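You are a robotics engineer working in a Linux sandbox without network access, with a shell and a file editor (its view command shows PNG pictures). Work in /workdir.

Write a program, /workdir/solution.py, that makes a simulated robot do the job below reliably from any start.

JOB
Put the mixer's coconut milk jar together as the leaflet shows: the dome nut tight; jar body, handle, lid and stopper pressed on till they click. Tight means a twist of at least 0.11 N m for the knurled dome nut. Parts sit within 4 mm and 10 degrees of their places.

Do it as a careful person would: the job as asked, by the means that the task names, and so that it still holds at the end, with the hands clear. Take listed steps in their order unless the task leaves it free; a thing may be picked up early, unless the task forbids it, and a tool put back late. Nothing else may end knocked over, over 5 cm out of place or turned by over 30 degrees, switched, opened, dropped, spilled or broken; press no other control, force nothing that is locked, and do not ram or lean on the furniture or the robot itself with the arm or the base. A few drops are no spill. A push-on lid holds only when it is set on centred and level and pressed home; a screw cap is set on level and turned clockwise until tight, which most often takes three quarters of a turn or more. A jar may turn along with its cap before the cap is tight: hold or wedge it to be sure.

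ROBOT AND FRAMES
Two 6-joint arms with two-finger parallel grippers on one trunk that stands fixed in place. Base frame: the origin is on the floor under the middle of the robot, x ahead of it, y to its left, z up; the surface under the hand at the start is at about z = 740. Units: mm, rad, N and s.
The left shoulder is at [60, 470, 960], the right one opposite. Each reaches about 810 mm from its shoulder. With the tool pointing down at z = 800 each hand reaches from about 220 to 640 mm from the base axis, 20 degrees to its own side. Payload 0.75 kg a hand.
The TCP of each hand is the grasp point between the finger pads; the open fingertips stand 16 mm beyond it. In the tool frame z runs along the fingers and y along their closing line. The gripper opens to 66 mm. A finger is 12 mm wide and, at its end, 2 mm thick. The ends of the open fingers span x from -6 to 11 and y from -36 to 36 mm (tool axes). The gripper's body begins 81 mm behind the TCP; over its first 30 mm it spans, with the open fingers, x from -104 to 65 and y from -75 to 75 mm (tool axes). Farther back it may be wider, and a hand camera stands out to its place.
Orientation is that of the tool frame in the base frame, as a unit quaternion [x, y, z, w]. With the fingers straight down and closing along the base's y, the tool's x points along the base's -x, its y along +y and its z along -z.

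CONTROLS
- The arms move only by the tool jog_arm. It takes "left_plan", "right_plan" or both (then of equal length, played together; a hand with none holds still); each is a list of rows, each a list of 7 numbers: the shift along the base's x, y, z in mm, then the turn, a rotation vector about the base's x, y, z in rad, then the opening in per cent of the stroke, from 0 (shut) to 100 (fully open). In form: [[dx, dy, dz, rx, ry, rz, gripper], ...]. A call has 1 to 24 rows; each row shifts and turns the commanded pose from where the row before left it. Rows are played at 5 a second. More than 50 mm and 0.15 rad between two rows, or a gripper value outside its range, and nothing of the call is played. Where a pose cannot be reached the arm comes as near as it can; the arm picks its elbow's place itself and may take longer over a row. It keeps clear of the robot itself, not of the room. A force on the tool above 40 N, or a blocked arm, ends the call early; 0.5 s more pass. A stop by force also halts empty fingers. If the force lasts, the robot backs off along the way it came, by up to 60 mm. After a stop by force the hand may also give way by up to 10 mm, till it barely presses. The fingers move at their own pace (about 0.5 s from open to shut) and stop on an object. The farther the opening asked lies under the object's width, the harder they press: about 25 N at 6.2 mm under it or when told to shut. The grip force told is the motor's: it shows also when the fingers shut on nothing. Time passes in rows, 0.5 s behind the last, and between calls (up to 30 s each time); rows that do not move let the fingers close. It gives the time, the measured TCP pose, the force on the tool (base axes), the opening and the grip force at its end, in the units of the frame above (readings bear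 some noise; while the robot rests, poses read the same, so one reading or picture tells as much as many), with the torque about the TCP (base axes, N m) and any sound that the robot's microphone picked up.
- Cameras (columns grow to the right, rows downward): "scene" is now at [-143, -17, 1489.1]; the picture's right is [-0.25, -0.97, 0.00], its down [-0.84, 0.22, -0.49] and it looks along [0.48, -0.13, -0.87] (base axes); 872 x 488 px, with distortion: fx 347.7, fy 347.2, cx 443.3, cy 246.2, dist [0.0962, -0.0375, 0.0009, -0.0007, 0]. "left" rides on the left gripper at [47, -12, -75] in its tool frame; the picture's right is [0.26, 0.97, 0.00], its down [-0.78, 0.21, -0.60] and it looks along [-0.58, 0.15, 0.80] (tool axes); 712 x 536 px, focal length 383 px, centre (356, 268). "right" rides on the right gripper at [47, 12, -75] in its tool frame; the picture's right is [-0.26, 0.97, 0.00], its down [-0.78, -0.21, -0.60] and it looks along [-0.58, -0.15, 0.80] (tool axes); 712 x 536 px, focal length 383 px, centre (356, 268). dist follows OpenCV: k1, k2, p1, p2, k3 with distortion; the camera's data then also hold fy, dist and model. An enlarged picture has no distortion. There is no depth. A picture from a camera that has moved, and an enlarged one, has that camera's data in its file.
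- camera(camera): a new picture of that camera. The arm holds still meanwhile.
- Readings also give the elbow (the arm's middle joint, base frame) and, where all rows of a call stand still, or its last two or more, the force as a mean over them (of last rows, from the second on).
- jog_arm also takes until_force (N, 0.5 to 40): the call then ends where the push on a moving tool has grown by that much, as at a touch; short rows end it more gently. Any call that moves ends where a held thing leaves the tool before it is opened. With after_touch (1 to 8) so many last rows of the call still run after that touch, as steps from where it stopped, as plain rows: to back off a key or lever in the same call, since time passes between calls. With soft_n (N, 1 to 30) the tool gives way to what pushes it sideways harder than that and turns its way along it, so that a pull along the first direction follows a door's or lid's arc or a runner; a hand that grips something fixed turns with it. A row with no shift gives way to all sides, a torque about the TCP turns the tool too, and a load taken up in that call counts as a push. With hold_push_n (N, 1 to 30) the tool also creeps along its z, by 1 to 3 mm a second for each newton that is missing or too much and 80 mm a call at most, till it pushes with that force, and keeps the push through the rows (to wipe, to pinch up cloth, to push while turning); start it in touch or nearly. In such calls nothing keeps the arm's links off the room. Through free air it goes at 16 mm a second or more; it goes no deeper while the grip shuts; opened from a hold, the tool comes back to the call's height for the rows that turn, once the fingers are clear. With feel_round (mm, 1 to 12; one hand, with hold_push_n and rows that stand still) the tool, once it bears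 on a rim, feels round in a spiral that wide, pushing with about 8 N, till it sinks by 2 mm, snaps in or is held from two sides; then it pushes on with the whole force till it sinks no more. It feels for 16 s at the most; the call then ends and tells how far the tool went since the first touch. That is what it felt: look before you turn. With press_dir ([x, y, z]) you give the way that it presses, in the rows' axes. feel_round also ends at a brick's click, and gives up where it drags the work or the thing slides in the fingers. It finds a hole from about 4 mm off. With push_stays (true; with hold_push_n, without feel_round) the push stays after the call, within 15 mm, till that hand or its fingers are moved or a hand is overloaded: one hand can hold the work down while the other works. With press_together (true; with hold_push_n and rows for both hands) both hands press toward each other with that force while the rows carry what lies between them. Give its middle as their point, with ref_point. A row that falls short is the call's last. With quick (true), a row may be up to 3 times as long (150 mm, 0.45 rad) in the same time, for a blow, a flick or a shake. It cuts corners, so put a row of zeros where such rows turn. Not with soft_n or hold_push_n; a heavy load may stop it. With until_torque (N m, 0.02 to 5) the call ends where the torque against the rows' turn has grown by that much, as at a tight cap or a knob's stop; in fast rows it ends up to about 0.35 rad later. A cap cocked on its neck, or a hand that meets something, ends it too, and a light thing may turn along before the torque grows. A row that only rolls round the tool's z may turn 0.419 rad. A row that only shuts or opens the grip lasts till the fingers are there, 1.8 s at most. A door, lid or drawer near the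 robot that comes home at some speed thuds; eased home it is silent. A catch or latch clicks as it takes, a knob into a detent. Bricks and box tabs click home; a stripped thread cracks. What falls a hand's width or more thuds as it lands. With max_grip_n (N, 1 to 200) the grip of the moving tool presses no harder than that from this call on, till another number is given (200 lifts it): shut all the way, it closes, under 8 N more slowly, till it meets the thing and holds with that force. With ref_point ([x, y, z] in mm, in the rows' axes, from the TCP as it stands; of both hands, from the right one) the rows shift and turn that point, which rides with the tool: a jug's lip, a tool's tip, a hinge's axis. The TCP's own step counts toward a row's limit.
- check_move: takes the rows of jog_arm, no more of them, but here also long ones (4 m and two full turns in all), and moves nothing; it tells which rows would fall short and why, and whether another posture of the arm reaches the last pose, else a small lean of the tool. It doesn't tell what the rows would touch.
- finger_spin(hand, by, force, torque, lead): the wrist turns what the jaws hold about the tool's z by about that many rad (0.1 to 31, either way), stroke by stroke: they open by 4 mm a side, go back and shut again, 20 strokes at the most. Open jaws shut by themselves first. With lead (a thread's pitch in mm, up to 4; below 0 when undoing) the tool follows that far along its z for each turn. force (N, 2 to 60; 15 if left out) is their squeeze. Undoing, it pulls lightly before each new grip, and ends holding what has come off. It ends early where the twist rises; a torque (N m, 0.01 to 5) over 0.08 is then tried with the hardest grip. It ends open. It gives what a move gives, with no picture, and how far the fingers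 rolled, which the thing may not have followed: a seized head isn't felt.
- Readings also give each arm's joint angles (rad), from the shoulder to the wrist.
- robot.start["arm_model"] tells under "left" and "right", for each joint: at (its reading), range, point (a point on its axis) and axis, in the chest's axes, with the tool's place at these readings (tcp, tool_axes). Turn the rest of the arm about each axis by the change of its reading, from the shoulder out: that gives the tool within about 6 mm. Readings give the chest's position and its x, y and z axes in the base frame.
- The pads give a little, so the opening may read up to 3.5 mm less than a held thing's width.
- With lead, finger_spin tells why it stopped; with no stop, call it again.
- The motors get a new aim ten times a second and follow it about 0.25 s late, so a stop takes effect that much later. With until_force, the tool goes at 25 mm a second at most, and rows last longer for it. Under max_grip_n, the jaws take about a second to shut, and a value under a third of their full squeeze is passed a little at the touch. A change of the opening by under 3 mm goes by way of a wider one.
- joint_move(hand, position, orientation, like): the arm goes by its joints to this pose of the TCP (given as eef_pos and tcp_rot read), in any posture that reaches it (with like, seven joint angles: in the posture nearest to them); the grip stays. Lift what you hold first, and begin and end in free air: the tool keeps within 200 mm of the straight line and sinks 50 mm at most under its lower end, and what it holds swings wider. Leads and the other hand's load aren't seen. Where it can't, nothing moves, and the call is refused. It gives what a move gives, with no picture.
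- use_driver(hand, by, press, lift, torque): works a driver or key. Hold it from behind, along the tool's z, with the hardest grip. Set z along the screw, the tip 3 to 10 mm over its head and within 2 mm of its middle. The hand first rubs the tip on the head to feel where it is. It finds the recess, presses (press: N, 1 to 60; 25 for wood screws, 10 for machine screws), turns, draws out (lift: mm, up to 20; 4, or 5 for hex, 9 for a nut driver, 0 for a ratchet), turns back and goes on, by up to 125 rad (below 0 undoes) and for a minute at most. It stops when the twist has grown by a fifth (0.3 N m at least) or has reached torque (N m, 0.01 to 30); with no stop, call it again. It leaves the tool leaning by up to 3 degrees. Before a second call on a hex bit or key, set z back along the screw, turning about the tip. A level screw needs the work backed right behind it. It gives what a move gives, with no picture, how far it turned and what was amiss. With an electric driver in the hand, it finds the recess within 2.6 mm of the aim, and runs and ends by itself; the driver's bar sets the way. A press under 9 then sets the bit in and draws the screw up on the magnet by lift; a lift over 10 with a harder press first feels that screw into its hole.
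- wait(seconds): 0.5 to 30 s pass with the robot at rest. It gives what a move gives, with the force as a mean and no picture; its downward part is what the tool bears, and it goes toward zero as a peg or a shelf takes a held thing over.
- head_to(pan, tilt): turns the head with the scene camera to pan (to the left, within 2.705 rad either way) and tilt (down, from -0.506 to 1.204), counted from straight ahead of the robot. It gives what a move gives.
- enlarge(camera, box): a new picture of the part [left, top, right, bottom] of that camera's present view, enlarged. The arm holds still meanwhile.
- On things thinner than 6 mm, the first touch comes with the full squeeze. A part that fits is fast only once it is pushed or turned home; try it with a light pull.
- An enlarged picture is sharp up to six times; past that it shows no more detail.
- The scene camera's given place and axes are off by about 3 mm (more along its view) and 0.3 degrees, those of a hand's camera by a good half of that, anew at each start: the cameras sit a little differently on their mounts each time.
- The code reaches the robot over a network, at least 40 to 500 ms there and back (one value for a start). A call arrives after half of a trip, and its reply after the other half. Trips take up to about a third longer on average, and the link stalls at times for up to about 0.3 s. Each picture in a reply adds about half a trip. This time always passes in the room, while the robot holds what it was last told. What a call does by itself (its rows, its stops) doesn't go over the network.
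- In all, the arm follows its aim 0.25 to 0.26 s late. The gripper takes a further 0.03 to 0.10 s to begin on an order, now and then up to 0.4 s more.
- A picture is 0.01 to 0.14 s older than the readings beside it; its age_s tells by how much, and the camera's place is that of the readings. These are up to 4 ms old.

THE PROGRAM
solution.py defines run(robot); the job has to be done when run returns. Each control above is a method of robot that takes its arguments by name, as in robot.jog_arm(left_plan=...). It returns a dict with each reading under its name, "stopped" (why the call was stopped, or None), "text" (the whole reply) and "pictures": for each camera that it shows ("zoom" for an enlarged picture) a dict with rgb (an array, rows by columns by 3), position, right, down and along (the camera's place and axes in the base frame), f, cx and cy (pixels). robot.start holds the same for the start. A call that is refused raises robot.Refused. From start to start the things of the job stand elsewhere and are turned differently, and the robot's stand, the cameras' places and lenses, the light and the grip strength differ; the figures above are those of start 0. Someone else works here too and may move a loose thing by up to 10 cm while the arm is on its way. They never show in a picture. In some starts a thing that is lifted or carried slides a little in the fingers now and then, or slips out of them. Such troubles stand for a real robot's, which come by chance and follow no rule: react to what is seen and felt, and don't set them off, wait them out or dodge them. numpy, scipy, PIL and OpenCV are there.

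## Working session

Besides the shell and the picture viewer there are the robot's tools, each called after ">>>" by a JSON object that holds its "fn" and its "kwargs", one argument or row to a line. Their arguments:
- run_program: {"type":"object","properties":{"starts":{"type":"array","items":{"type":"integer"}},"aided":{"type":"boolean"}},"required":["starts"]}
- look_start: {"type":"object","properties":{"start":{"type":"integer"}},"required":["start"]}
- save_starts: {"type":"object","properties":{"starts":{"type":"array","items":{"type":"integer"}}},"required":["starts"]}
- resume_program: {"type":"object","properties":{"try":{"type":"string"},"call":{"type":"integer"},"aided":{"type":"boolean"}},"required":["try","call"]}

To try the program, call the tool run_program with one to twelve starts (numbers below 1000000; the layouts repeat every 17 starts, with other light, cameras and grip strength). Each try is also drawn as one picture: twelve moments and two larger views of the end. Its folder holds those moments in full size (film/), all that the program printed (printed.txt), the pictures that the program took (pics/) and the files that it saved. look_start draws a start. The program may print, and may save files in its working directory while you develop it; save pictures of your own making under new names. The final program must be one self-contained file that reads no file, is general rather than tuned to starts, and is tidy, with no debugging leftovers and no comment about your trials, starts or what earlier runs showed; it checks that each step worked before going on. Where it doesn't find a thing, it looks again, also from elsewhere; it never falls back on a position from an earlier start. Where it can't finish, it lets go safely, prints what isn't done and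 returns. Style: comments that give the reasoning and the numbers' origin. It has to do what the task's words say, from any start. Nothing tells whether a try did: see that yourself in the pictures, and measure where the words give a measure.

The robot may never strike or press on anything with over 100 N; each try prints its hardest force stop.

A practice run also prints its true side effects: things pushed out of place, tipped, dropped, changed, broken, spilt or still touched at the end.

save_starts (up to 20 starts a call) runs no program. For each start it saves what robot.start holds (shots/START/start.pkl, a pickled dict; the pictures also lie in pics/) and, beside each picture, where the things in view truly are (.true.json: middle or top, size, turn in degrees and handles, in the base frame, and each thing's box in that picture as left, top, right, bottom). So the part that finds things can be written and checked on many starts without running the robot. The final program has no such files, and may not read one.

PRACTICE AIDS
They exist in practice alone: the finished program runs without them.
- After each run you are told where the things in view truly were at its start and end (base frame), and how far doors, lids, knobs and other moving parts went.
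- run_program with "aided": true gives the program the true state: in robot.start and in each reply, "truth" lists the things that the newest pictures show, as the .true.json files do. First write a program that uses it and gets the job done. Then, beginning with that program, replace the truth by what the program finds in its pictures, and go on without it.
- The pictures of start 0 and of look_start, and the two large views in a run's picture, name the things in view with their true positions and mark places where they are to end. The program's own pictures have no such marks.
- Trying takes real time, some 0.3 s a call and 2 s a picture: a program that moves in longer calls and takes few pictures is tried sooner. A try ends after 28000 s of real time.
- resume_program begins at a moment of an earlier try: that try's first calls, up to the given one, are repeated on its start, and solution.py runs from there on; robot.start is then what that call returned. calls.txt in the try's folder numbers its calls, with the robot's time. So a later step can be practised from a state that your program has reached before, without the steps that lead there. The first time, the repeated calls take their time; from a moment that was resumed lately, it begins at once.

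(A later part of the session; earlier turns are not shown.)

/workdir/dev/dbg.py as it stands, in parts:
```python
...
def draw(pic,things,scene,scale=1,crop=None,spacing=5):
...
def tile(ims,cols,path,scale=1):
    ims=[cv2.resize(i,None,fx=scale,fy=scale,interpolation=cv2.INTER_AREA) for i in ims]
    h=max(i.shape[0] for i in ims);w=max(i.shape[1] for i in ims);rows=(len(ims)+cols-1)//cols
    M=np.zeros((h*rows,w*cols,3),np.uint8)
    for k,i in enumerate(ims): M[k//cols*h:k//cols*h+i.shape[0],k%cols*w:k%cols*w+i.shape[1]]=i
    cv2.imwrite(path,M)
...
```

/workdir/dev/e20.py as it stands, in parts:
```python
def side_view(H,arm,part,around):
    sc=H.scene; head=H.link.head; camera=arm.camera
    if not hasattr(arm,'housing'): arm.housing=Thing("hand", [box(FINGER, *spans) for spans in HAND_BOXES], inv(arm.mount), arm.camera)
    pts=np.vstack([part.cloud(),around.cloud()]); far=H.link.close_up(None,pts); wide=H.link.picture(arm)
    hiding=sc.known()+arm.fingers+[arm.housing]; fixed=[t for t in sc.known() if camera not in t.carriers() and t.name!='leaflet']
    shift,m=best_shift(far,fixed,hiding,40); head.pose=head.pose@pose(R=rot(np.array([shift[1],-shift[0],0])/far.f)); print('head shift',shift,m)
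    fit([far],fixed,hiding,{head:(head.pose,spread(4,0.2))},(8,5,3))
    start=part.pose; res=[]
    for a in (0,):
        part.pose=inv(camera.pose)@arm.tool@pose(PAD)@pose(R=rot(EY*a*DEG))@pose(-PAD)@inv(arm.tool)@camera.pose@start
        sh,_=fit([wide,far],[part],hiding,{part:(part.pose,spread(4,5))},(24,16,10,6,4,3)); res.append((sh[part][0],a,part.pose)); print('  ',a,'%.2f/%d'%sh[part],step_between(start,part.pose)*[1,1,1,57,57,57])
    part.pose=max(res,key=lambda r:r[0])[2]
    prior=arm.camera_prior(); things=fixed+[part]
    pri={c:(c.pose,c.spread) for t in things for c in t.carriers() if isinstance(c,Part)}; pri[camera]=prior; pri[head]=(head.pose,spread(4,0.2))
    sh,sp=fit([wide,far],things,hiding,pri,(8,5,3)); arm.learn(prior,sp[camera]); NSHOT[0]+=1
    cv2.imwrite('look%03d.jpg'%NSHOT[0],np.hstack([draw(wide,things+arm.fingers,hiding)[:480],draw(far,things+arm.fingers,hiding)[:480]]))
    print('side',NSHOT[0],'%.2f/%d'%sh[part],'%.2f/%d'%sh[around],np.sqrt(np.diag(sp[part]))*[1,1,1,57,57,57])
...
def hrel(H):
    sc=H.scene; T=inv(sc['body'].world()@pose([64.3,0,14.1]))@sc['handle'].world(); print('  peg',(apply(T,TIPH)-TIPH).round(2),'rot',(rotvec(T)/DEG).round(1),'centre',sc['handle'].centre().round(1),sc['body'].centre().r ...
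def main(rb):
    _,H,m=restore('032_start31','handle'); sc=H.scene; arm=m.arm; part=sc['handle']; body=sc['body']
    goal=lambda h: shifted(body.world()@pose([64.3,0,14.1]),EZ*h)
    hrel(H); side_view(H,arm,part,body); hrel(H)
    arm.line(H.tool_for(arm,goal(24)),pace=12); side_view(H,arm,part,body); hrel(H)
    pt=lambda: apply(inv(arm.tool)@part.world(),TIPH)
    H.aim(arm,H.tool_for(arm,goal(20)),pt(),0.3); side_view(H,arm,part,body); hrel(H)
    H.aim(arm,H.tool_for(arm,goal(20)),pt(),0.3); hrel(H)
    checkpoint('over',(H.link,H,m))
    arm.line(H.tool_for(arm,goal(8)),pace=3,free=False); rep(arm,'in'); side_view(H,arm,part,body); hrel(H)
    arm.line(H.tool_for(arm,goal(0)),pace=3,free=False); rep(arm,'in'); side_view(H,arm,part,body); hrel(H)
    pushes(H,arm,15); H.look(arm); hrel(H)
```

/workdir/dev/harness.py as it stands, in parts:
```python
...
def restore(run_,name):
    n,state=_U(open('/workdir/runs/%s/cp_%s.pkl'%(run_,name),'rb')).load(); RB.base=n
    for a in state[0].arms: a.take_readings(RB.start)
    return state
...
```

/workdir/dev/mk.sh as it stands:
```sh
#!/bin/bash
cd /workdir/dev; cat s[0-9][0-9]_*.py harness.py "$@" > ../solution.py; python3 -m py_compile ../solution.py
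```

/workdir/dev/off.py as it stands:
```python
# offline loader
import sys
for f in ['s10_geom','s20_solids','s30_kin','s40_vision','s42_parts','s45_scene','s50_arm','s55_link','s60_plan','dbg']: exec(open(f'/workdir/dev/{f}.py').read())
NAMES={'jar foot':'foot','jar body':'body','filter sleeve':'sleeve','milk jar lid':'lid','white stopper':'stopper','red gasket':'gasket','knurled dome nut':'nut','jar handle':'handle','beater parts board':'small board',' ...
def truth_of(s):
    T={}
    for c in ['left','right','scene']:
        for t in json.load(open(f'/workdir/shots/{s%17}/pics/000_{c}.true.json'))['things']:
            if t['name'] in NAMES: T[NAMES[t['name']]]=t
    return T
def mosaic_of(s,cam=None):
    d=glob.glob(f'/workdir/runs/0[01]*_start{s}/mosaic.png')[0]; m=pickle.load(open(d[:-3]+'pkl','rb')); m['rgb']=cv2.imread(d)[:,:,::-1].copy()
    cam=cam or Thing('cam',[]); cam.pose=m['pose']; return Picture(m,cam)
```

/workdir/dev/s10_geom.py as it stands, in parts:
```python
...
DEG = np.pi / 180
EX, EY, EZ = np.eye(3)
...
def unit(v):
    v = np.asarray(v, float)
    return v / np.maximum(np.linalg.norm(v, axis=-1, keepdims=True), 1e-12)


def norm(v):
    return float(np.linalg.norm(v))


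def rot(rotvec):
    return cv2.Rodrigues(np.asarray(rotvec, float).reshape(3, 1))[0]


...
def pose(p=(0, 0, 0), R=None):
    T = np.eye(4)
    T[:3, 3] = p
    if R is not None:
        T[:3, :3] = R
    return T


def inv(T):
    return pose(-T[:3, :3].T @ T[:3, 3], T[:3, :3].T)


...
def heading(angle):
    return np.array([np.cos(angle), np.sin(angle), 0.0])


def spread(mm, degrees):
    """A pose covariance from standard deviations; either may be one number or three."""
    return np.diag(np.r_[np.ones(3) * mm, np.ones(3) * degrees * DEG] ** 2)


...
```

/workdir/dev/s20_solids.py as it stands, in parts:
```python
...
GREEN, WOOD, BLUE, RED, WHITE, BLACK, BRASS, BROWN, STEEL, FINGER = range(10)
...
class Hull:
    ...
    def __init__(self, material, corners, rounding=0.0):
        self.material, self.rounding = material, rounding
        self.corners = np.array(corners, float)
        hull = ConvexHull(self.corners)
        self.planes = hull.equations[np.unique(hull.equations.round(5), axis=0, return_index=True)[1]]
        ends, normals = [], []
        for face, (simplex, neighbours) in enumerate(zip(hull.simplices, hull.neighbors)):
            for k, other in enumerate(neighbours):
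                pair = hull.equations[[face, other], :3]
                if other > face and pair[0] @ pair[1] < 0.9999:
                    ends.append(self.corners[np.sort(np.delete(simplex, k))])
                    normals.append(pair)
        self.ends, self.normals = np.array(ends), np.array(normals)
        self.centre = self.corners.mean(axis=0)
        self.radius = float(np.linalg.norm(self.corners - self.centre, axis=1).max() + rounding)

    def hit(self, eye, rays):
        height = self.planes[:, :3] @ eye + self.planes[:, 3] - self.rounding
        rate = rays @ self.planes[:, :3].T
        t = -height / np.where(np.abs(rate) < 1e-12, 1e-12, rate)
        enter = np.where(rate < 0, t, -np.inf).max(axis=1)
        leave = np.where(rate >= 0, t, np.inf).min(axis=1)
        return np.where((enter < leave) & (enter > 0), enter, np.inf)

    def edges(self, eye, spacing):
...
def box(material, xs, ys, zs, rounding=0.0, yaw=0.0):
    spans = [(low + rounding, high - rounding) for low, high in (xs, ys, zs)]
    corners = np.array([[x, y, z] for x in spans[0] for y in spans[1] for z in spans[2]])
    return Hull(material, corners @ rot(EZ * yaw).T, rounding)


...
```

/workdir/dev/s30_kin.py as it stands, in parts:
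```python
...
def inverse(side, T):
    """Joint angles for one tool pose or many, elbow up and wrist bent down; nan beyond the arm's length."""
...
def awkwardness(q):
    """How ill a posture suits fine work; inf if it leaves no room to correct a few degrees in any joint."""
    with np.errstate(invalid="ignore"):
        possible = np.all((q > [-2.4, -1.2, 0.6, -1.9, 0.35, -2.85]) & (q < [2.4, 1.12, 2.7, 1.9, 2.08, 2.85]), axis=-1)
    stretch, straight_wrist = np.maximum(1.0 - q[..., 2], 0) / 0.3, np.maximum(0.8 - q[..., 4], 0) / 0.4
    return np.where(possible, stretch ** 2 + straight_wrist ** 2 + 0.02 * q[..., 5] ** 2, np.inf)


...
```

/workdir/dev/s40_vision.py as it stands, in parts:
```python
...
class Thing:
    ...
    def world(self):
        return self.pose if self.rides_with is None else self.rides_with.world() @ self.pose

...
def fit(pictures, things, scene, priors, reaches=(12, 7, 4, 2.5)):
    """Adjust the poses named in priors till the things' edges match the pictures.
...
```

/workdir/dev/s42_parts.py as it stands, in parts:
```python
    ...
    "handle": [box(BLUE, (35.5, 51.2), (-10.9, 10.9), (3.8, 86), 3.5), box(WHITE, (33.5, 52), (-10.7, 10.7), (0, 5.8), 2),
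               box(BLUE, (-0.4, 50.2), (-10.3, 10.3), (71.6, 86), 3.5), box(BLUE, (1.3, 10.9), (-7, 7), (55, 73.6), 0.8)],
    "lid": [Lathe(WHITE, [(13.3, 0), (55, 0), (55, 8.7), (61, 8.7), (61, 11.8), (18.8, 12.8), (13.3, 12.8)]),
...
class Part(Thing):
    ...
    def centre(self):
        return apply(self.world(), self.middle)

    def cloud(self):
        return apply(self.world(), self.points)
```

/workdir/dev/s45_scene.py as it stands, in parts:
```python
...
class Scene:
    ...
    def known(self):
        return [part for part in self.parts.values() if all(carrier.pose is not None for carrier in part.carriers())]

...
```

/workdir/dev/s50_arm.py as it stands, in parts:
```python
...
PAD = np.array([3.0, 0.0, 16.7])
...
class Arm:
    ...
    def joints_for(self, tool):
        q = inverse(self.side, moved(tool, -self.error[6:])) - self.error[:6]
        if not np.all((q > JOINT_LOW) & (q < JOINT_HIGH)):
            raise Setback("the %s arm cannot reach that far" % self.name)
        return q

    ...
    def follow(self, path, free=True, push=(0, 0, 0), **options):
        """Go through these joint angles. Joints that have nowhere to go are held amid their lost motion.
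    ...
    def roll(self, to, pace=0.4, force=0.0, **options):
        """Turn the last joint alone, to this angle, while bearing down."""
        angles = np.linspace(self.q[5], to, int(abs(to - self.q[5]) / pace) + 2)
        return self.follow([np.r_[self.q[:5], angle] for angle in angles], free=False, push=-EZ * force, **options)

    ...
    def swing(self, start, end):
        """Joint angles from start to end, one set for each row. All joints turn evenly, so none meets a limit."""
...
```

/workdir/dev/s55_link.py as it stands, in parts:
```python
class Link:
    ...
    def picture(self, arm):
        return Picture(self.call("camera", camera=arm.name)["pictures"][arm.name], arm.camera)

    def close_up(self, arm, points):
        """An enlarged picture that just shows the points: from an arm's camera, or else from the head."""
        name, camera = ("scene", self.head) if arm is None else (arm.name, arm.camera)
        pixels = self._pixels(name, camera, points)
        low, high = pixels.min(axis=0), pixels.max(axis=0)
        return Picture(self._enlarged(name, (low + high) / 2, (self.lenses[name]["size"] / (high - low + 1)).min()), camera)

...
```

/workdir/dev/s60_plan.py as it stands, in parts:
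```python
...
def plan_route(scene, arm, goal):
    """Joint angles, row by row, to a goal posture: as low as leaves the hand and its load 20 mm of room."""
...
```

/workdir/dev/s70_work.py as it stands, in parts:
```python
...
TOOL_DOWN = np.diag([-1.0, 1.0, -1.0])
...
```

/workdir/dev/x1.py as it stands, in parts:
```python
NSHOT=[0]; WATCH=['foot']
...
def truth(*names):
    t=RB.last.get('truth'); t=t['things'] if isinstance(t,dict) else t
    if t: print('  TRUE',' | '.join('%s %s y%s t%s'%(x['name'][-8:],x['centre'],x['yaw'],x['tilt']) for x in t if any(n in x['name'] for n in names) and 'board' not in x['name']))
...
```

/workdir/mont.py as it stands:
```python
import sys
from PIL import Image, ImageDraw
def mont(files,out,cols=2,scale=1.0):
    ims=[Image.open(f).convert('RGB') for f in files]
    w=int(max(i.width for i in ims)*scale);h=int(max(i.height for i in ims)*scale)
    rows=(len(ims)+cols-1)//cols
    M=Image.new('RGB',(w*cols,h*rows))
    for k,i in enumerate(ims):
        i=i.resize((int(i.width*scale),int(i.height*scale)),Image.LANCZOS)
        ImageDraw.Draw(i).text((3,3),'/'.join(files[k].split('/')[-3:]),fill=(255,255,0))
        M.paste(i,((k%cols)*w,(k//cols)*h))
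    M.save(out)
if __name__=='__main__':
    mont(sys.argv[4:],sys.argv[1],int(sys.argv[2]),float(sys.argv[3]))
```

View /workdir/pics/m.png

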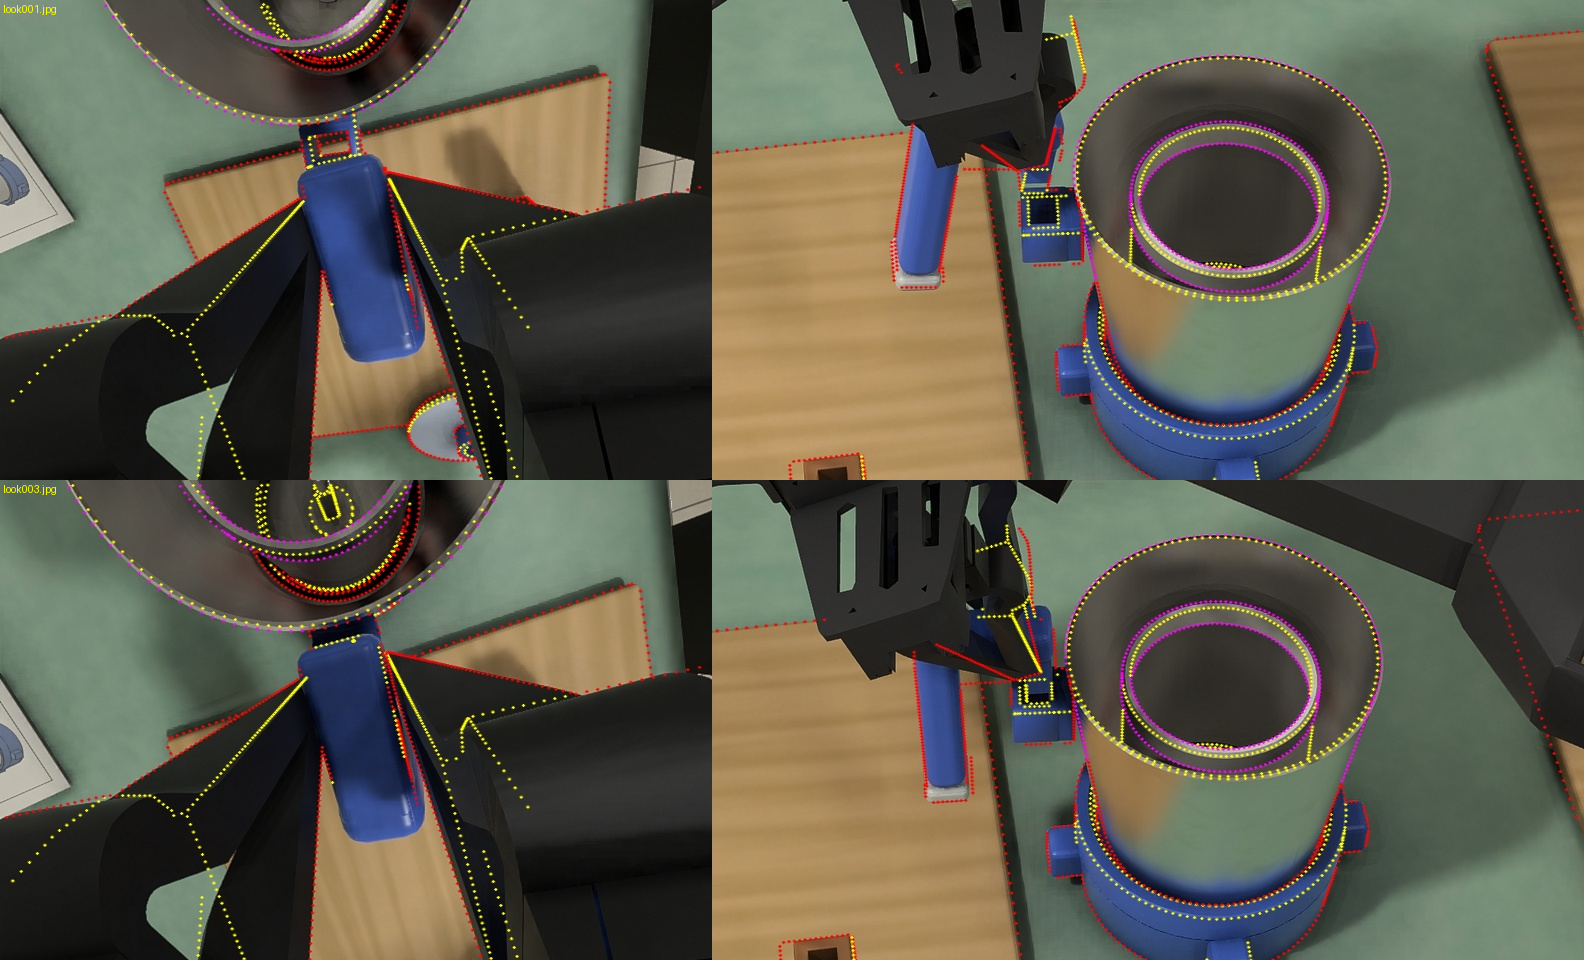

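```bash
cd /workdir/dev; python3 - <<'E'
s=open('s20_solids.py').read()
s=s.replace("""        self.centre = self.corners.mean(axis=0)
        self.radius = float(np.linalg.norm(self.corners - self.centre, axis=1).max() + rounding)

    def hit(self, eye, rays):
        height = self.planes[:, :3] @ eye + self.planes[:, 3] - self.rounding
        rate = rays @ self.planes[:, :3].T
""","""        self.centre = self.corners.mean(axis=0)
        self.radius = float(np.linalg.norm(self.corners - self.centre, axis=1).max() + rounding)
        # For rays, a bevel along each edge stands in for the rounding.
        bevels = unit(self.normals.sum(axis=1))
        bevels = np.c_[bevels, -np.sum(bevels * self.ends[:, 0], axis=1)]
        self.bounds = np.vstack([self.planes, bevels]) if rounding > 1.6 else self.planes

    def hit(self, eye, rays):
        height = self.bounds[:, :3] @ eye + self.bounds[:, 3] - self.rounding
        rate = rays @ self.bounds[:, :3].T
""")
open('s20_solids.py','w').write(s)
s=open('s42_parts.py').read()
s=s.replace("box(BLUE, (-0.4, 50.2), (-10.3, 10.3), (71.6, 86), 3.5)","box(BLUE, (-0.4, 43), (-10.3, 10.3), (71.6, 86), 3.5)")
open('s42_parts.py','w').write(s)
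s=open('e20.py').read()
s=s.replace("for a in (0,)","for a in ((0,-10,10) if NSHOT[0]==0 else (0,))")
s=s.replace("goal(24)),pace=12); side","goal(24)),pace=12); print(arm.q); side")
s=s.replace("    hrel(H); side_view(H,arm,part,body); hrel(H)\n","""    hrel(H)
    wide=H.link.picture(arm); cl=H.link.close_up(arm,part.cloud()); start=part.pose; hid=sc.known()+arm.fingers
    for a in (0,-10,10):
        part.pose=inv(arm.camera.pose)@arm.tool@pose(PAD)@pose(R=rot(EY*a*DEG))@pose(-PAD)@inv(arm.tool)@arm.camera.pose@start
        sh,sp=fit([wide,cl],[part],hid,{part:(part.pose,spread(5,8))},(40,30,24,16,10,6,4,3)); print(a,sh[part],np.sqrt(np.diag(sp[part]))*[1,1,1,57,57,57]); hrel(H)
        cv2.imwrite('h%d.jpg'%a,draw(cl,[part]+arm.fingers,hid))
    side_view(H,arm,part,body); hrel(H); return
""")
open('e20.py','w').write(s)
E
./mk.sh x1.py e20.py
```

```text
(no output)
```

>>> {"fn": "resume_program", "kwargs": {
  "try": "032_start31",
  "call": 148,
  "aided": true
}}

```text
start 31: the program ran to its end; ended at 227 s after 4 calls; force stops 0; side effects: mj handle is still touched; picture: runs/036_start31/film.png
truly, at the start (base frame, mm): jar foot middle [465.0, -181.0, 779.0], turned -10.0 degrees; black seal bush middle [288.0, -340.0, 763.0], turned -90.0 degrees; four-armed beater middle [288.0, -470.0, 763.0], turned -90.0 degrees; brass spacer middle [353.0, -340.0, 763.0], turned -90.0 degrees; two-armed beater middle [368.0, -470.0, 763.0], turned -90.0 degrees; red gasket middle [489.0, -542.0, 754.0], turned -39.0 degrees; filter sleeve middle [474.0, 260.0, 789.0], turned -120.0 degrees; knurled dome nut middle [502.0, -448.0, 762.0], turned 6.0 degrees; jar body middle [492.0, 14.0, 804.0], turned 162.0 degrees; jar handle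 middle [279.0, -187.0, 755.0], turned 131.0 degrees; milk jar lid middle [324.0, 223.0, 766.0], turned -167.0 degrees; white stopper middle [415.0, -435.0, 768.0], turned -95.0 degrees; jar parts board middle [365.0, 84.0, 788.0], turned -89.0 degrees; beater parts board middle [388.0, -415.0, 753.0], turned -90.0 degrees; jar leaflet middle [715.0, -239.0, 873.0], turned -85.0 degrees
truly, at the end (base frame, mm): jar foot middle [367.0, -134.0, 779.0], turned -1.0 degrees; black seal bush middle [288.0, -340.0, 763.0], turned -90.0 degrees; four-armed beater middle [288.0, -470.0, 763.0], turned -90.0 degrees; brass spacer middle [353.0, -340.0, 763.0], turned -90.0 degrees; two-armed beater middle [368.0, -470.0, 763.0], turned -90.0 degrees; red gasket middle [368.0, -134.0, 774.0], turned 30.0 degrees; filter sleeve middle [367.0, -134.0, 819.0], turned -82.0 degrees; jar body middle [368.0, -124.0, 831.0], turned 85.0 degrees; jar handle middle [360.0, -38.0, 894.0], turned 92.0 degrees; milk jar lid middle [324.0, 223.0, 766.0], turned -167.0 degrees; white stopper middle [415.0, -435.0, 768.0], turned -95.0 degrees; jar parts board middle [365.0, 84.0, 788.0], turned -89.0 degrees; jar leaflet middle [715.0, -239.0, 873.0], turned -85.0 degrees; beater parts board middle [388.0, -415.0, 753.0], turned -90.0 degrees; red tape gun middle [522.0, 518.0, 769.0], turned 0.0 degrees; brown carton right bottom flap middle [407.0, 708.0, 744.0], turned to -0.0 degrees (shut 90.0, open 0.0)
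truly, parts that move: brown carton right bottom flap turns from 90 (shut) to 0 (open) degrees: -0 at the start, -0 to -0 on the way, -0 at the end
  peg [-0.66  9.49 51.19] rot [-2.  -1.8  4.8] centre [369.9 -42.2 885.5] [ 374.4 -122.9  830.2]
  TRUE jar body [368.0, -124.0, 831.0] y85.0 t0 | r handle [361.0, -38.0, 894.0] y92.0 t10
0 (np.float64(0.7367590691228915), np.float64(201.0)) [0.82 0.65 0.81 0.66 0.58 0.25]
  peg [-0.65  7.94 52.54] rot [-5.2 -1.   4.9] centre [372.1 -42.5 886.6] [ 374.4 -122.9  830.2]
  TRUE jar body [368.0, -124.0, 831.0] y85.0 t0 | r handle [361.0, -38.0, 894.0] y92.0 t10
-10 (np.float64(0.5939530148155762), np.float64(161.0)) [2.04 2.81 2.07 2.27 1.3  0.59]
  peg [ 2.42  9.34 48.41] rot [ -2.  -10.9   5. ] centre [370.3 -37.6 886. ] [ 374.4 -122.9  830.2]
  TRUE jar body [368.0, -124.0, 831.0] y85.0 t0 | r handle [361.0, -38.0, 894.0] y92.0 t10
10 (np.float64(0.7423023698606124), np.float64(243.5)) [0.74 0.69 0.82 0.76 0.57 0.25]
  peg [-1.35  7.77 53.66] rot [-6.2  2.3  4.2] centre [372.7 -43.9 886.6] [ 374.4 -122.9  830.2]
  TRUE jar body [368.0, -124.0, 831.0] y85.0 t0 | r handle [361.0, -38.0, 894.0] y92.0 t10
head shift [ 2.86 -3.81] 0.36207887516527054
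   0 0.37/175 [ 0.49  1.23  0.6   0.68  0.4  -0.41]
   -10 0.75/165 [  4.17  11.4    7.96 -10.16   2.96   1.14]
   10 0.36/164 [-3.03 -6.58 -8.81 10.29 -2.5  -1.22]
side 1 0.74/159 0.72/278 [1.1  0.52 0.89 0.41 0.73 0.87]
  peg [ 3.11  8.19 52.16] rot [-5.1 -8.4  4.7] centre [372.1 -38.  888.9] [ 373.9 -123.6  830.4]
  TRUE jar body [368.0, -124.0, 831.0] y85.0 t0 | r handle [360.0, -38.0, 894.0] y92.0 t10
```

```bash
cd /workdir/runs/036_start31; python3 /workdir/mont.py /workdir/pics/m.png 2 1.2 h0.jpg ../032_start31/pics/$(ls ../032_start31/pics | grep 'zoom.png' | tail -2 | head -1); ls pics
```

```text
172_zoom.json
172_zoom.png
173_right.json
173_right.png
174_zoom.json
174_zoom.png
175_zoom.json
175_zoom.png
176_right.json
176_right.png
```

View /workdir/pics/m.png

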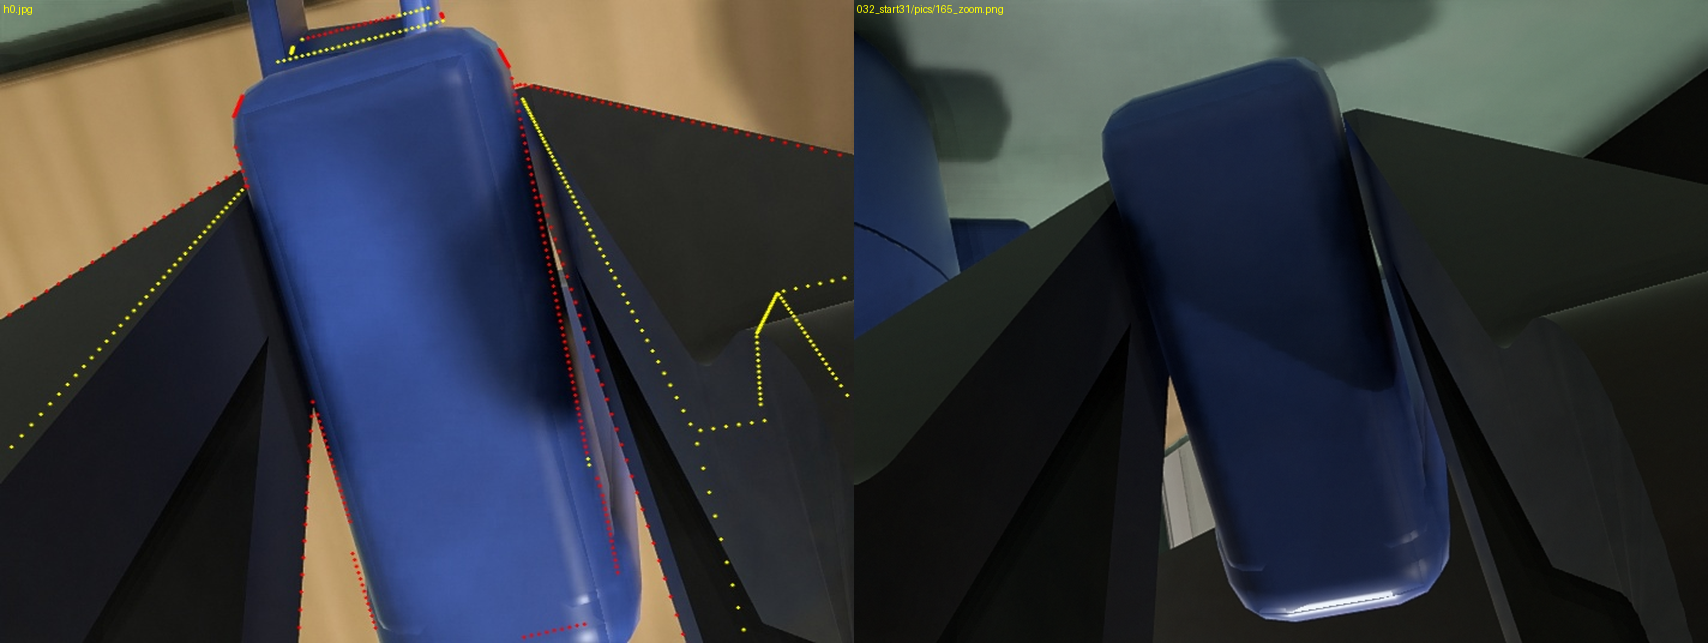

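```bash
cd /workdir/runs; ls -d 02[6-9]* 03[01]*; grep -n "handle" 028_start25/printed.txt | cut -c1-200 | head -20; cat ../dev/sfit.py | head -70; grep -n "w [0-9]" 032_start31/printed.txt | tail -3; python3 - <<'E'
import pickle
L=pickle.load(open('/workdir/runs/032_start31/log.pkl','rb'))
for i,(n,k,r) in enumerate(L):
    if i>136 and 'right_grip_width' in r: print(i,n,r['right_grip_width'],r['right_eef_pos'])
E
```

```text
026_start17
027_start25
028_start25
029_start25
030_start25
031_start19
# offline: joint fit of poses and shape parameters
from scipy.spatial import cKDTree
def shape_fit(views,G,names,shapes,kind,priors,reaches,sig=2.0,G0=None):
    """views: list of (pictures, things, scene); kind(thing)->shape key"""
    G0=G0 or dict(G); free=list(priors); slot={t:slice(6*k,6*k+6) for k,t in enumerate(free)}; n=6*len(free); N=n+len(names)
    allthings=set(t for v in views for t in list(v[1])+list(v[2]))
    for reach in reaches:
        S=shapes(G)
        for t in allthings: t.solids=S[kind(t)]
        eps=0.02; SP=[]
        for nm in names:
            S2=shapes({**G,nm:G[nm]+eps}); ch={}
            for k in S:
                sg=lambda L:np.concatenate([np.r_[s.a.ravel(),s.at] if isinstance(s,Lathe) else np.r_[s.corners.ravel(),s.rounding] for s in L])
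                if not np.array_equal(sg(S[k]),sg(S2[k])): ch[k]=S2[k]
            SP.append(ch)
        H=np.zeros((N,N));g=np.zeros(N);ss=0;sw=0
        for t in free:
            K=np.linalg.inv(priors[t][1]); H[slot[t],slot[t]]=K; g[slot[t]]=K@step_between(t.pose,priors[t][0])
        for i,nm in enumerate(names): H[n+i,n+i]=1/sig**2; g[n+i]=(G0[nm]-G[nm])/sig**2
        for pics,things,scene in views:
          for p in pics:
            e=Edges(p,things,scene)
            if not len(e.local): continue
            target,found=e.search(reach,float(np.clip(np.round(reach/5),1,4)))
            J,miss=_edge_equations(e,target,slot,N); px=p.project(e.in_camera())
            for k,t in enumerate(things):
                rows=np.flatnonzero(e.owner==k)
                if not len(rows): continue
                T=inv(p.camera.pose)@t.world(); eye=inv(T)[:3,3]
                steps=[7*max(norm(apply(T,s.centre)),60)/p.f for s in t.solids]
                for i,ch in enumerate(SP):
                    if kind(t) in ch:
                        pts=np.vstack([s.edges(eye,st)[0] for s,st in zip(ch[kind(t)],steps)])
                        d,j=cKDTree(pts).query(e.local[rows]); ok=d<8*eps
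                        J[rows,n+i]=ok*np.sum((p.project(apply(T,pts[j]))-px[rows])*e.normal[rows],axis=1)/eps
            w=e.weight*found/(1+(miss/(reach/2.5))**2)**2/max(3,reach/2)**2
            H+=J.T@(J*w[:,None]);g+=J.T@(w*miss);ss+=w@miss**2;sw+=w.sum()
        st=np.linalg.solve(H,g)
        for t in free: t.pose=moved(t.pose,st[slot[t]])
        for i,nm in enumerate(names): G[nm]=G[nm]+float(st[n+i])
        print('reach',reach,'rms',np.sqrt(ss/sw),'w',sw*max(3,reach/2)**2,flush=True)
    sd=np.sqrt(np.diag(np.linalg.inv(H)))[n:]
    S=shapes(G)
    for t in allthings: t.solids=S[kind(t)]
    print(', '.join('%s=%.2f(%.2f)'%(nm,G[nm],s) for nm,s in zip(names,sd)))
def cov(*s): return np.diag(np.array(s,float)**2)
MOUNT={h:pose([47.2,12.5*s,-75],(lambda M:(lambda U:U[0]@U[2])(np.linalg.svd(M)))(np.array([[-.2563*s,-.7758,-.5765],[.9666,-.206*s,-.1526*s],[0,-.5964,.8027]]))) for h,s in(('right',1),('left',-1))}
def readings_before(log,i):
    while 'left_eef_pos' not in log[i][2]: i-=1
    return log[i][2]
def run_pics(d):
    "[(path, readings before, key, log index)] in order"
    L=pickle.load(open(d+'/log.pkl','rb')); files=sorted(f for f in glob.glob(d+'/pics/*.png') if not os.path.basename(f).startswith('000'))
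    out=[]
    for i,(n,k,r) in enumerate(L):
        if n in('camera','enlarge'): out.append((files[len(out)],readings_before(L,i),k['camera'],i))
    return out
def aim(camera,pic,shift):
    a=np.array([shift[1],-shift[0],0])/pic.f
    camera.pose=camera.pose@pose(R=rot(a))
def tool_of(r,h): return pose(r[h+'_eef_pos'],Rotation.from_quat(r[h+'_tcp_rot']).as_matrix())
80:press3 #123 tool [ 315.9 -125.1  880.1] F [0.9 2.1 4.9] w 4.0 
81:press6 #124 tool [ 316.1 -125.   879.5] F [ 2.4  0.6 12.2] w 4.0 ['heard: snap']
83:  rel body [-0.  -0.6 37.9] tilt [0.1 0.9] yaw 0.2
137 jog_arm 38.3 [300.6, -212.5, 770.3]
139 jog_arm 38.3 [300.0, -214.4, 769.2]
140 jog_arm 38.3 [300.9, -213.5, 769.3]
141 jog_arm 19.5 [301.2, -213.4, 769.2]
142 jog_arm 19.5 [302.1, -213.5, 794.9]
145 jog_arm 19.5 [364.7, -51.5, 932.9]
```

```bash
cd /workdir/dev; cat > e21.py <<'E'
def main(rb):
    _,H,m=restore('032_start31','handle'); sc=H.scene; arm=m.arm; part=sc['handle']; L=H.arms[1]; out=[]
    q=inverse(1,pose([300,-40,1010],TOOL_DOWN)); q[5]=-2.5; arm.follow(plan_route(sc,arm,q))
    def grab(a,pts):
        p=H.link.close_up(a,pts); out.append(dict(rgb=p.rgb,f=p.f,cx=p.centre[0]+.5,cy=p.centre[1]+.5,cam=p.camera.pose,part=part.world(),tool=arm.tool,who=a and a.name,w=arm.width,lt=L.tool))
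    for k,r in enumerate((-2.5,-1.7,-.9,-.1,.7,1.5,2.3)):
        arm.roll(r); c=part.centre(); best=(np.inf,None)
        for az in range(-120,-50,10):
          for el in (-10,0,10,20):
            for ro in range(0,360,15):
                z=heading(az*DEG)*np.cos(el*DEG)-EZ*np.sin(el*DEG); x=unit(np.cross(z,EZ)); C=pose(c-z*185,np.c_[x,np.cross(z,x),z]@rot(EZ*ro*DEG)); T=C@inv(L.mount)
                a=awkwardness(inverse(-1,T))+.2*np.abs(inverse(-1,T)-L.q).sum()*(k>0)+abs(el-(0,20,-10)[k%3])/10
                if a<best[0] and T[2,2]<-.2: best=(a,T)
        qq=L.joints_for(best[1]); L.follow(L.swing(L.q,qq)); pts=c+1.35*(part.cloud()-c)
        grab(L,pts); grab(None,pts)
        if k in(0,3): grab(arm,pts)
        truth('handle'); print(part.centre(),arm.tool[:3,3])
    pickle.dump(out,open('views.pkl','wb'))
E
./mk.sh x1.py e21.py
```

```text
(no output)
```

>>> {"fn": "resume_program", "kwargs": {
  "try": "032_start31",
  "call": 148,
  "aided": true
}}

```text
start 31: the program ran to its end; ended at 266 s after 31 calls; force stops 0; side effects: mj handle is still touched; picture: runs/037_start31/film.png
truly, at the start (base frame, mm): jar foot middle [465.0, -181.0, 779.0], turned -10.0 degrees; black seal bush middle [288.0, -340.0, 763.0], turned -90.0 degrees; four-armed beater middle [288.0, -470.0, 763.0], turned -90.0 degrees; brass spacer middle [353.0, -340.0, 763.0], turned -90.0 degrees; two-armed beater middle [368.0, -470.0, 763.0], turned -90.0 degrees; red gasket middle [489.0, -542.0, 754.0], turned -39.0 degrees; filter sleeve middle [474.0, 260.0, 789.0], turned -120.0 degrees; knurled dome nut middle [502.0, -448.0, 762.0], turned 6.0 degrees; jar body middle [492.0, 14.0, 804.0], turned 162.0 degrees; jar handle middle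 [279.0, -187.0, 755.0], turned 131.0 degrees; milk jar lid middle [324.0, 223.0, 766.0], turned -167.0 degrees; white stopper middle [415.0, -435.0, 768.0], turned -95.0 degrees; jar parts board middle [365.0, 84.0, 788.0], turned -89.0 degrees; beater parts board middle [388.0, -415.0, 753.0], turned -90.0 degrees; jar leaflet middle [715.0, -239.0, 873.0], turned -85.0 degrees
truly, at the end (base frame, mm): jar foot middle [367.0, -134.0, 779.0], turned -1.0 degrees; black seal bush middle [288.0, -340.0, 763.0], turned -90.0 degrees; four-armed beater middle [288.0, -470.0, 763.0], turned -90.0 degrees; brass spacer middle [353.0, -340.0, 763.0], turned -90.0 degrees; two-armed beater middle [368.0, -470.0, 763.0], turned -90.0 degrees; filter sleeve middle [367.0, -134.0, 819.0], turned -82.0 degrees; knurled dome nut middle [502.0, -448.0, 762.0], turned 5.0 degrees; jar body middle [368.0, -124.0, 831.0], turned 85.0 degrees; jar handle middle [303.0, -55.0, 981.0], turned -72.0 degrees; milk jar lid middle [324.0, 223.0, 766.0], turned -167.0 degrees; white stopper middle [415.0, -435.0, 768.0], turned -95.0 degrees; jar parts board middle [365.0, 84.0, 788.0], turned -89.0 degrees
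truly, parts that move: brown carton right bottom flap turns from 90 (shut) to 0 (open) degrees: -0 at the start, -0 to -0 on the way, -0 at the end; brown carton back bottom flap turns from 90 (shut) to 0 (open) degrees: 0 at the start, 0 to 0 on the way, 0 at the end
  TRUE r handle [280.0, -46.0, 979.0] y-156.0 t20
[285.77 -39.52 969.83] [ 302.3   -37.37 1013.11]
  TRUE r handle [279.0, -30.0, 980.0] y157.0 t21
[288.12 -26.83 970.74] [ 302.53  -37.45 1013.53]
  TRUE r handle [289.0, -20.0, 980.0] y111.0 t22
[298.56 -20.05 971.27] [ 302.45  -37.84 1013.93]
  TRUE r handle [304.0, -19.0, 981.0] y65.0 t22
[311.31 -22.24 971.27] [ 302.57  -37.63 1014.14]
  TRUE r handle [314.0, -30.0, 981.0] y19.0 t20
[317.41 -34.17 971.58] [ 301.87  -38.71 1015.04]
  TRUE r handle [313.0, -46.0, 981.0] y-27.0 t18
[314.43 -46.44 971.67] [ 301.68  -38.5  1015.55]
  TRUE r handle [303.0, -55.0, 981.0] y-72.0 t18
[303.48 -52.62 972.17] [ 301.7   -38.1  1016.18]
```

```bash
cd /workdir/dev; cat > h1.py <<'E'
exec(open('/workdir/dev/off.py').read())
V=pickle.load(open('/workdir/runs/037_start31/views.pkl','rb'))
tile([v['rgb'][:,:,::-1] for v in V if v['who']=='left']+[v['rgb'][:,:,::-1] for v in V if v['who']=='right'][:1],4,'/workdir/pics/m.png',0.68)
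E
python3 h1.py
```

```text
(no output)
```

View /workdir/pics/m.png

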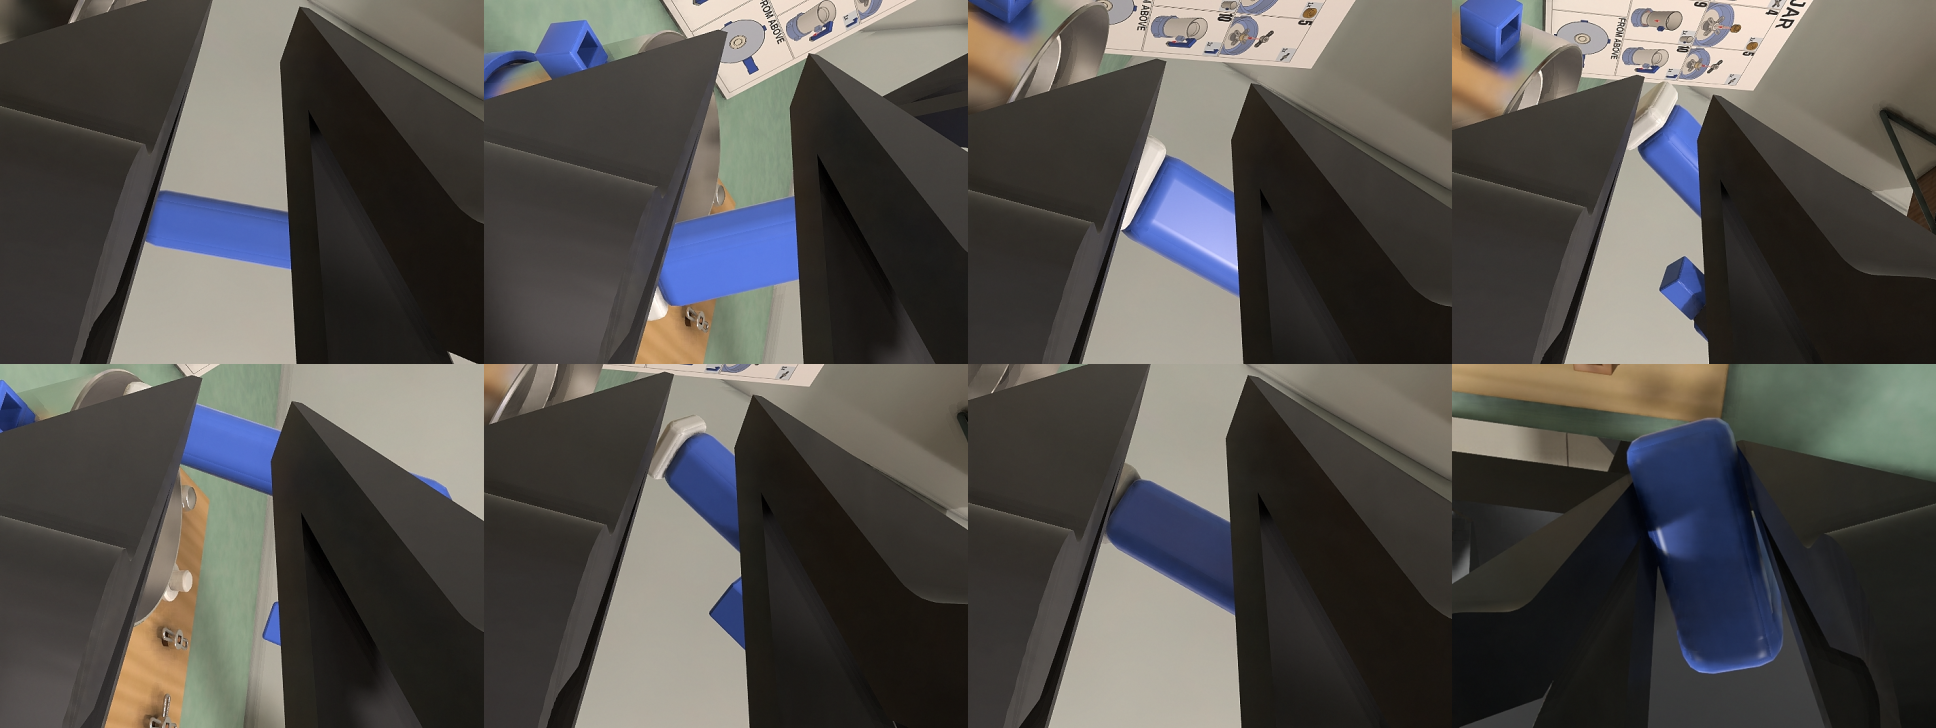

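```bash
cd /workdir/dev; sed -i 's/out=\[\]$/out=[]; L.opening=66/; s/@rot(EZ\*ro\*DEG)); T=/@rot(EZ*ro*DEG)@rot(-EX*17*DEG)); T=/' e21.py; ./mk.sh x1.py e21.py
```

```text
(no output)
```

>>> {"fn": "resume_program", "kwargs": {
  "try": "032_start31",
  "call": 148,
  "aided": true
}}

```text
start 31: the program ran to its end; ended at 264 s after 31 calls; force stops 0; side effects: mj handle is still touched; picture: runs/038_start31/film.png
truly, at the start (base frame, mm): jar foot middle [465.0, -181.0, 779.0], turned -10.0 degrees; black seal bush middle [288.0, -340.0, 763.0], turned -90.0 degrees; four-armed beater middle [288.0, -470.0, 763.0], turned -90.0 degrees; brass spacer middle [353.0, -340.0, 763.0], turned -90.0 degrees; two-armed beater middle [368.0, -470.0, 763.0], turned -90.0 degrees; red gasket middle [489.0, -542.0, 754.0], turned -39.0 degrees; filter sleeve middle [474.0, 260.0, 789.0], turned -120.0 degrees; knurled dome nut middle [502.0, -448.0, 762.0], turned 6.0 degrees; jar body middle [492.0, 14.0, 804.0], turned 162.0 degrees; jar handle middle [279.0, -187.0, 755.0], turned 131.0 degrees; milk jar lid middle [324.0, 223.0, 766.0], turned -167.0 degrees; white stopper middle [415.0, -435.0, 768.0], turned -95.0 degrees; jar parts board middle [365.0, 84.0, 788.0], turned -89.0 degrees; beater parts board middle [388.0, -415.0, 753.0], turned -90.0 degrees; jar leaflet middle [715.0, -239.0, 873.0], turned -85.0 degrees
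truly, at the end (base frame, mm): jar foot middle [367.0, -134.0, 779.0], turned -1.0 degrees; black seal bush middle [288.0, -340.0, 763.0], turned -90.0 degrees; four-armed beater middle [288.0, -470.0, 763.0], turned -90.0 degrees; brass spacer middle [353.0, -340.0, 763.0], turned -90.0 degrees; two-armed beater middle [368.0, -470.0, 763.0], turned -90.0 degrees; red gasket middle [368.0, -134.0, 774.0], turned 30.0 degrees; filter sleeve middle [367.0, -134.0, 819.0], turned -82.0 degrees; knurled dome nut middle [502.0, -448.0, 762.0], turned 5.0 degrees; jar body middle [368.0, -124.0, 831.0], turned 85.0 degrees; jar handle middle [303.0, -57.0, 981.0], turned -72.0 degrees; milk jar lid middle [324.0, 223.0, 766.0], turned -167.0 degrees; white stopper middle [415.0, -435.0, 768.0], turned -95.0 degrees; jar parts board middle [365.0, 84.0, 788.0], turned -89.0 degrees
truly, parts that move: brown carton right bottom flap turns from 90 (shut) to 0 (open) degrees: -0 at the start, -0 to -0 on the way, -0 at the end; brown carton back bottom flap turns from 90 (shut) to 0 (open) degrees: 0 at the start, 0 to 0 on the way, 0 at the end
  TRUE r handle [280.0, -45.0, 978.0] y-156.0 t20
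[285.65 -39.32 969.43] [ 302.2   -37.17 1012.7 ]
  TRUE r handle [278.0, -31.0, 979.0] y158.0 t22
[287.91 -27.02 970.22] [ 302.43  -37.45 1013.02]
  TRUE r handle [288.0, -20.0, 980.0] y111.0 t22
[297.93 -20.73 970.89] [ 301.94  -38.33 1013.61]
  TRUE r handle [303.0, -20.0, 980.0] y64.0 t22
[310.17 -23.24 970.94] [ 301.66  -38.42 1013.93]
  TRUE r handle [313.0, -31.0, 980.0] y18.0 t20
[316.35 -35.03 971.08] [ 300.96  -39.3  1014.62]
  TRUE r handle [313.0, -46.0, 980.0] y-27.0 t18
[313.31 -47.66 971.25] [ 300.77  -39.39 1015.12]
  TRUE r handle [303.0, -57.0, 980.0] y-72.0 t18
[303.11 -54.18 971.74] [ 301.38  -39.3  1015.63]
```

```bash
cd /workdir/dev; sed -i 's/037_/038_/' h1.py; python3 h1.py
```

```text
(no output)
```

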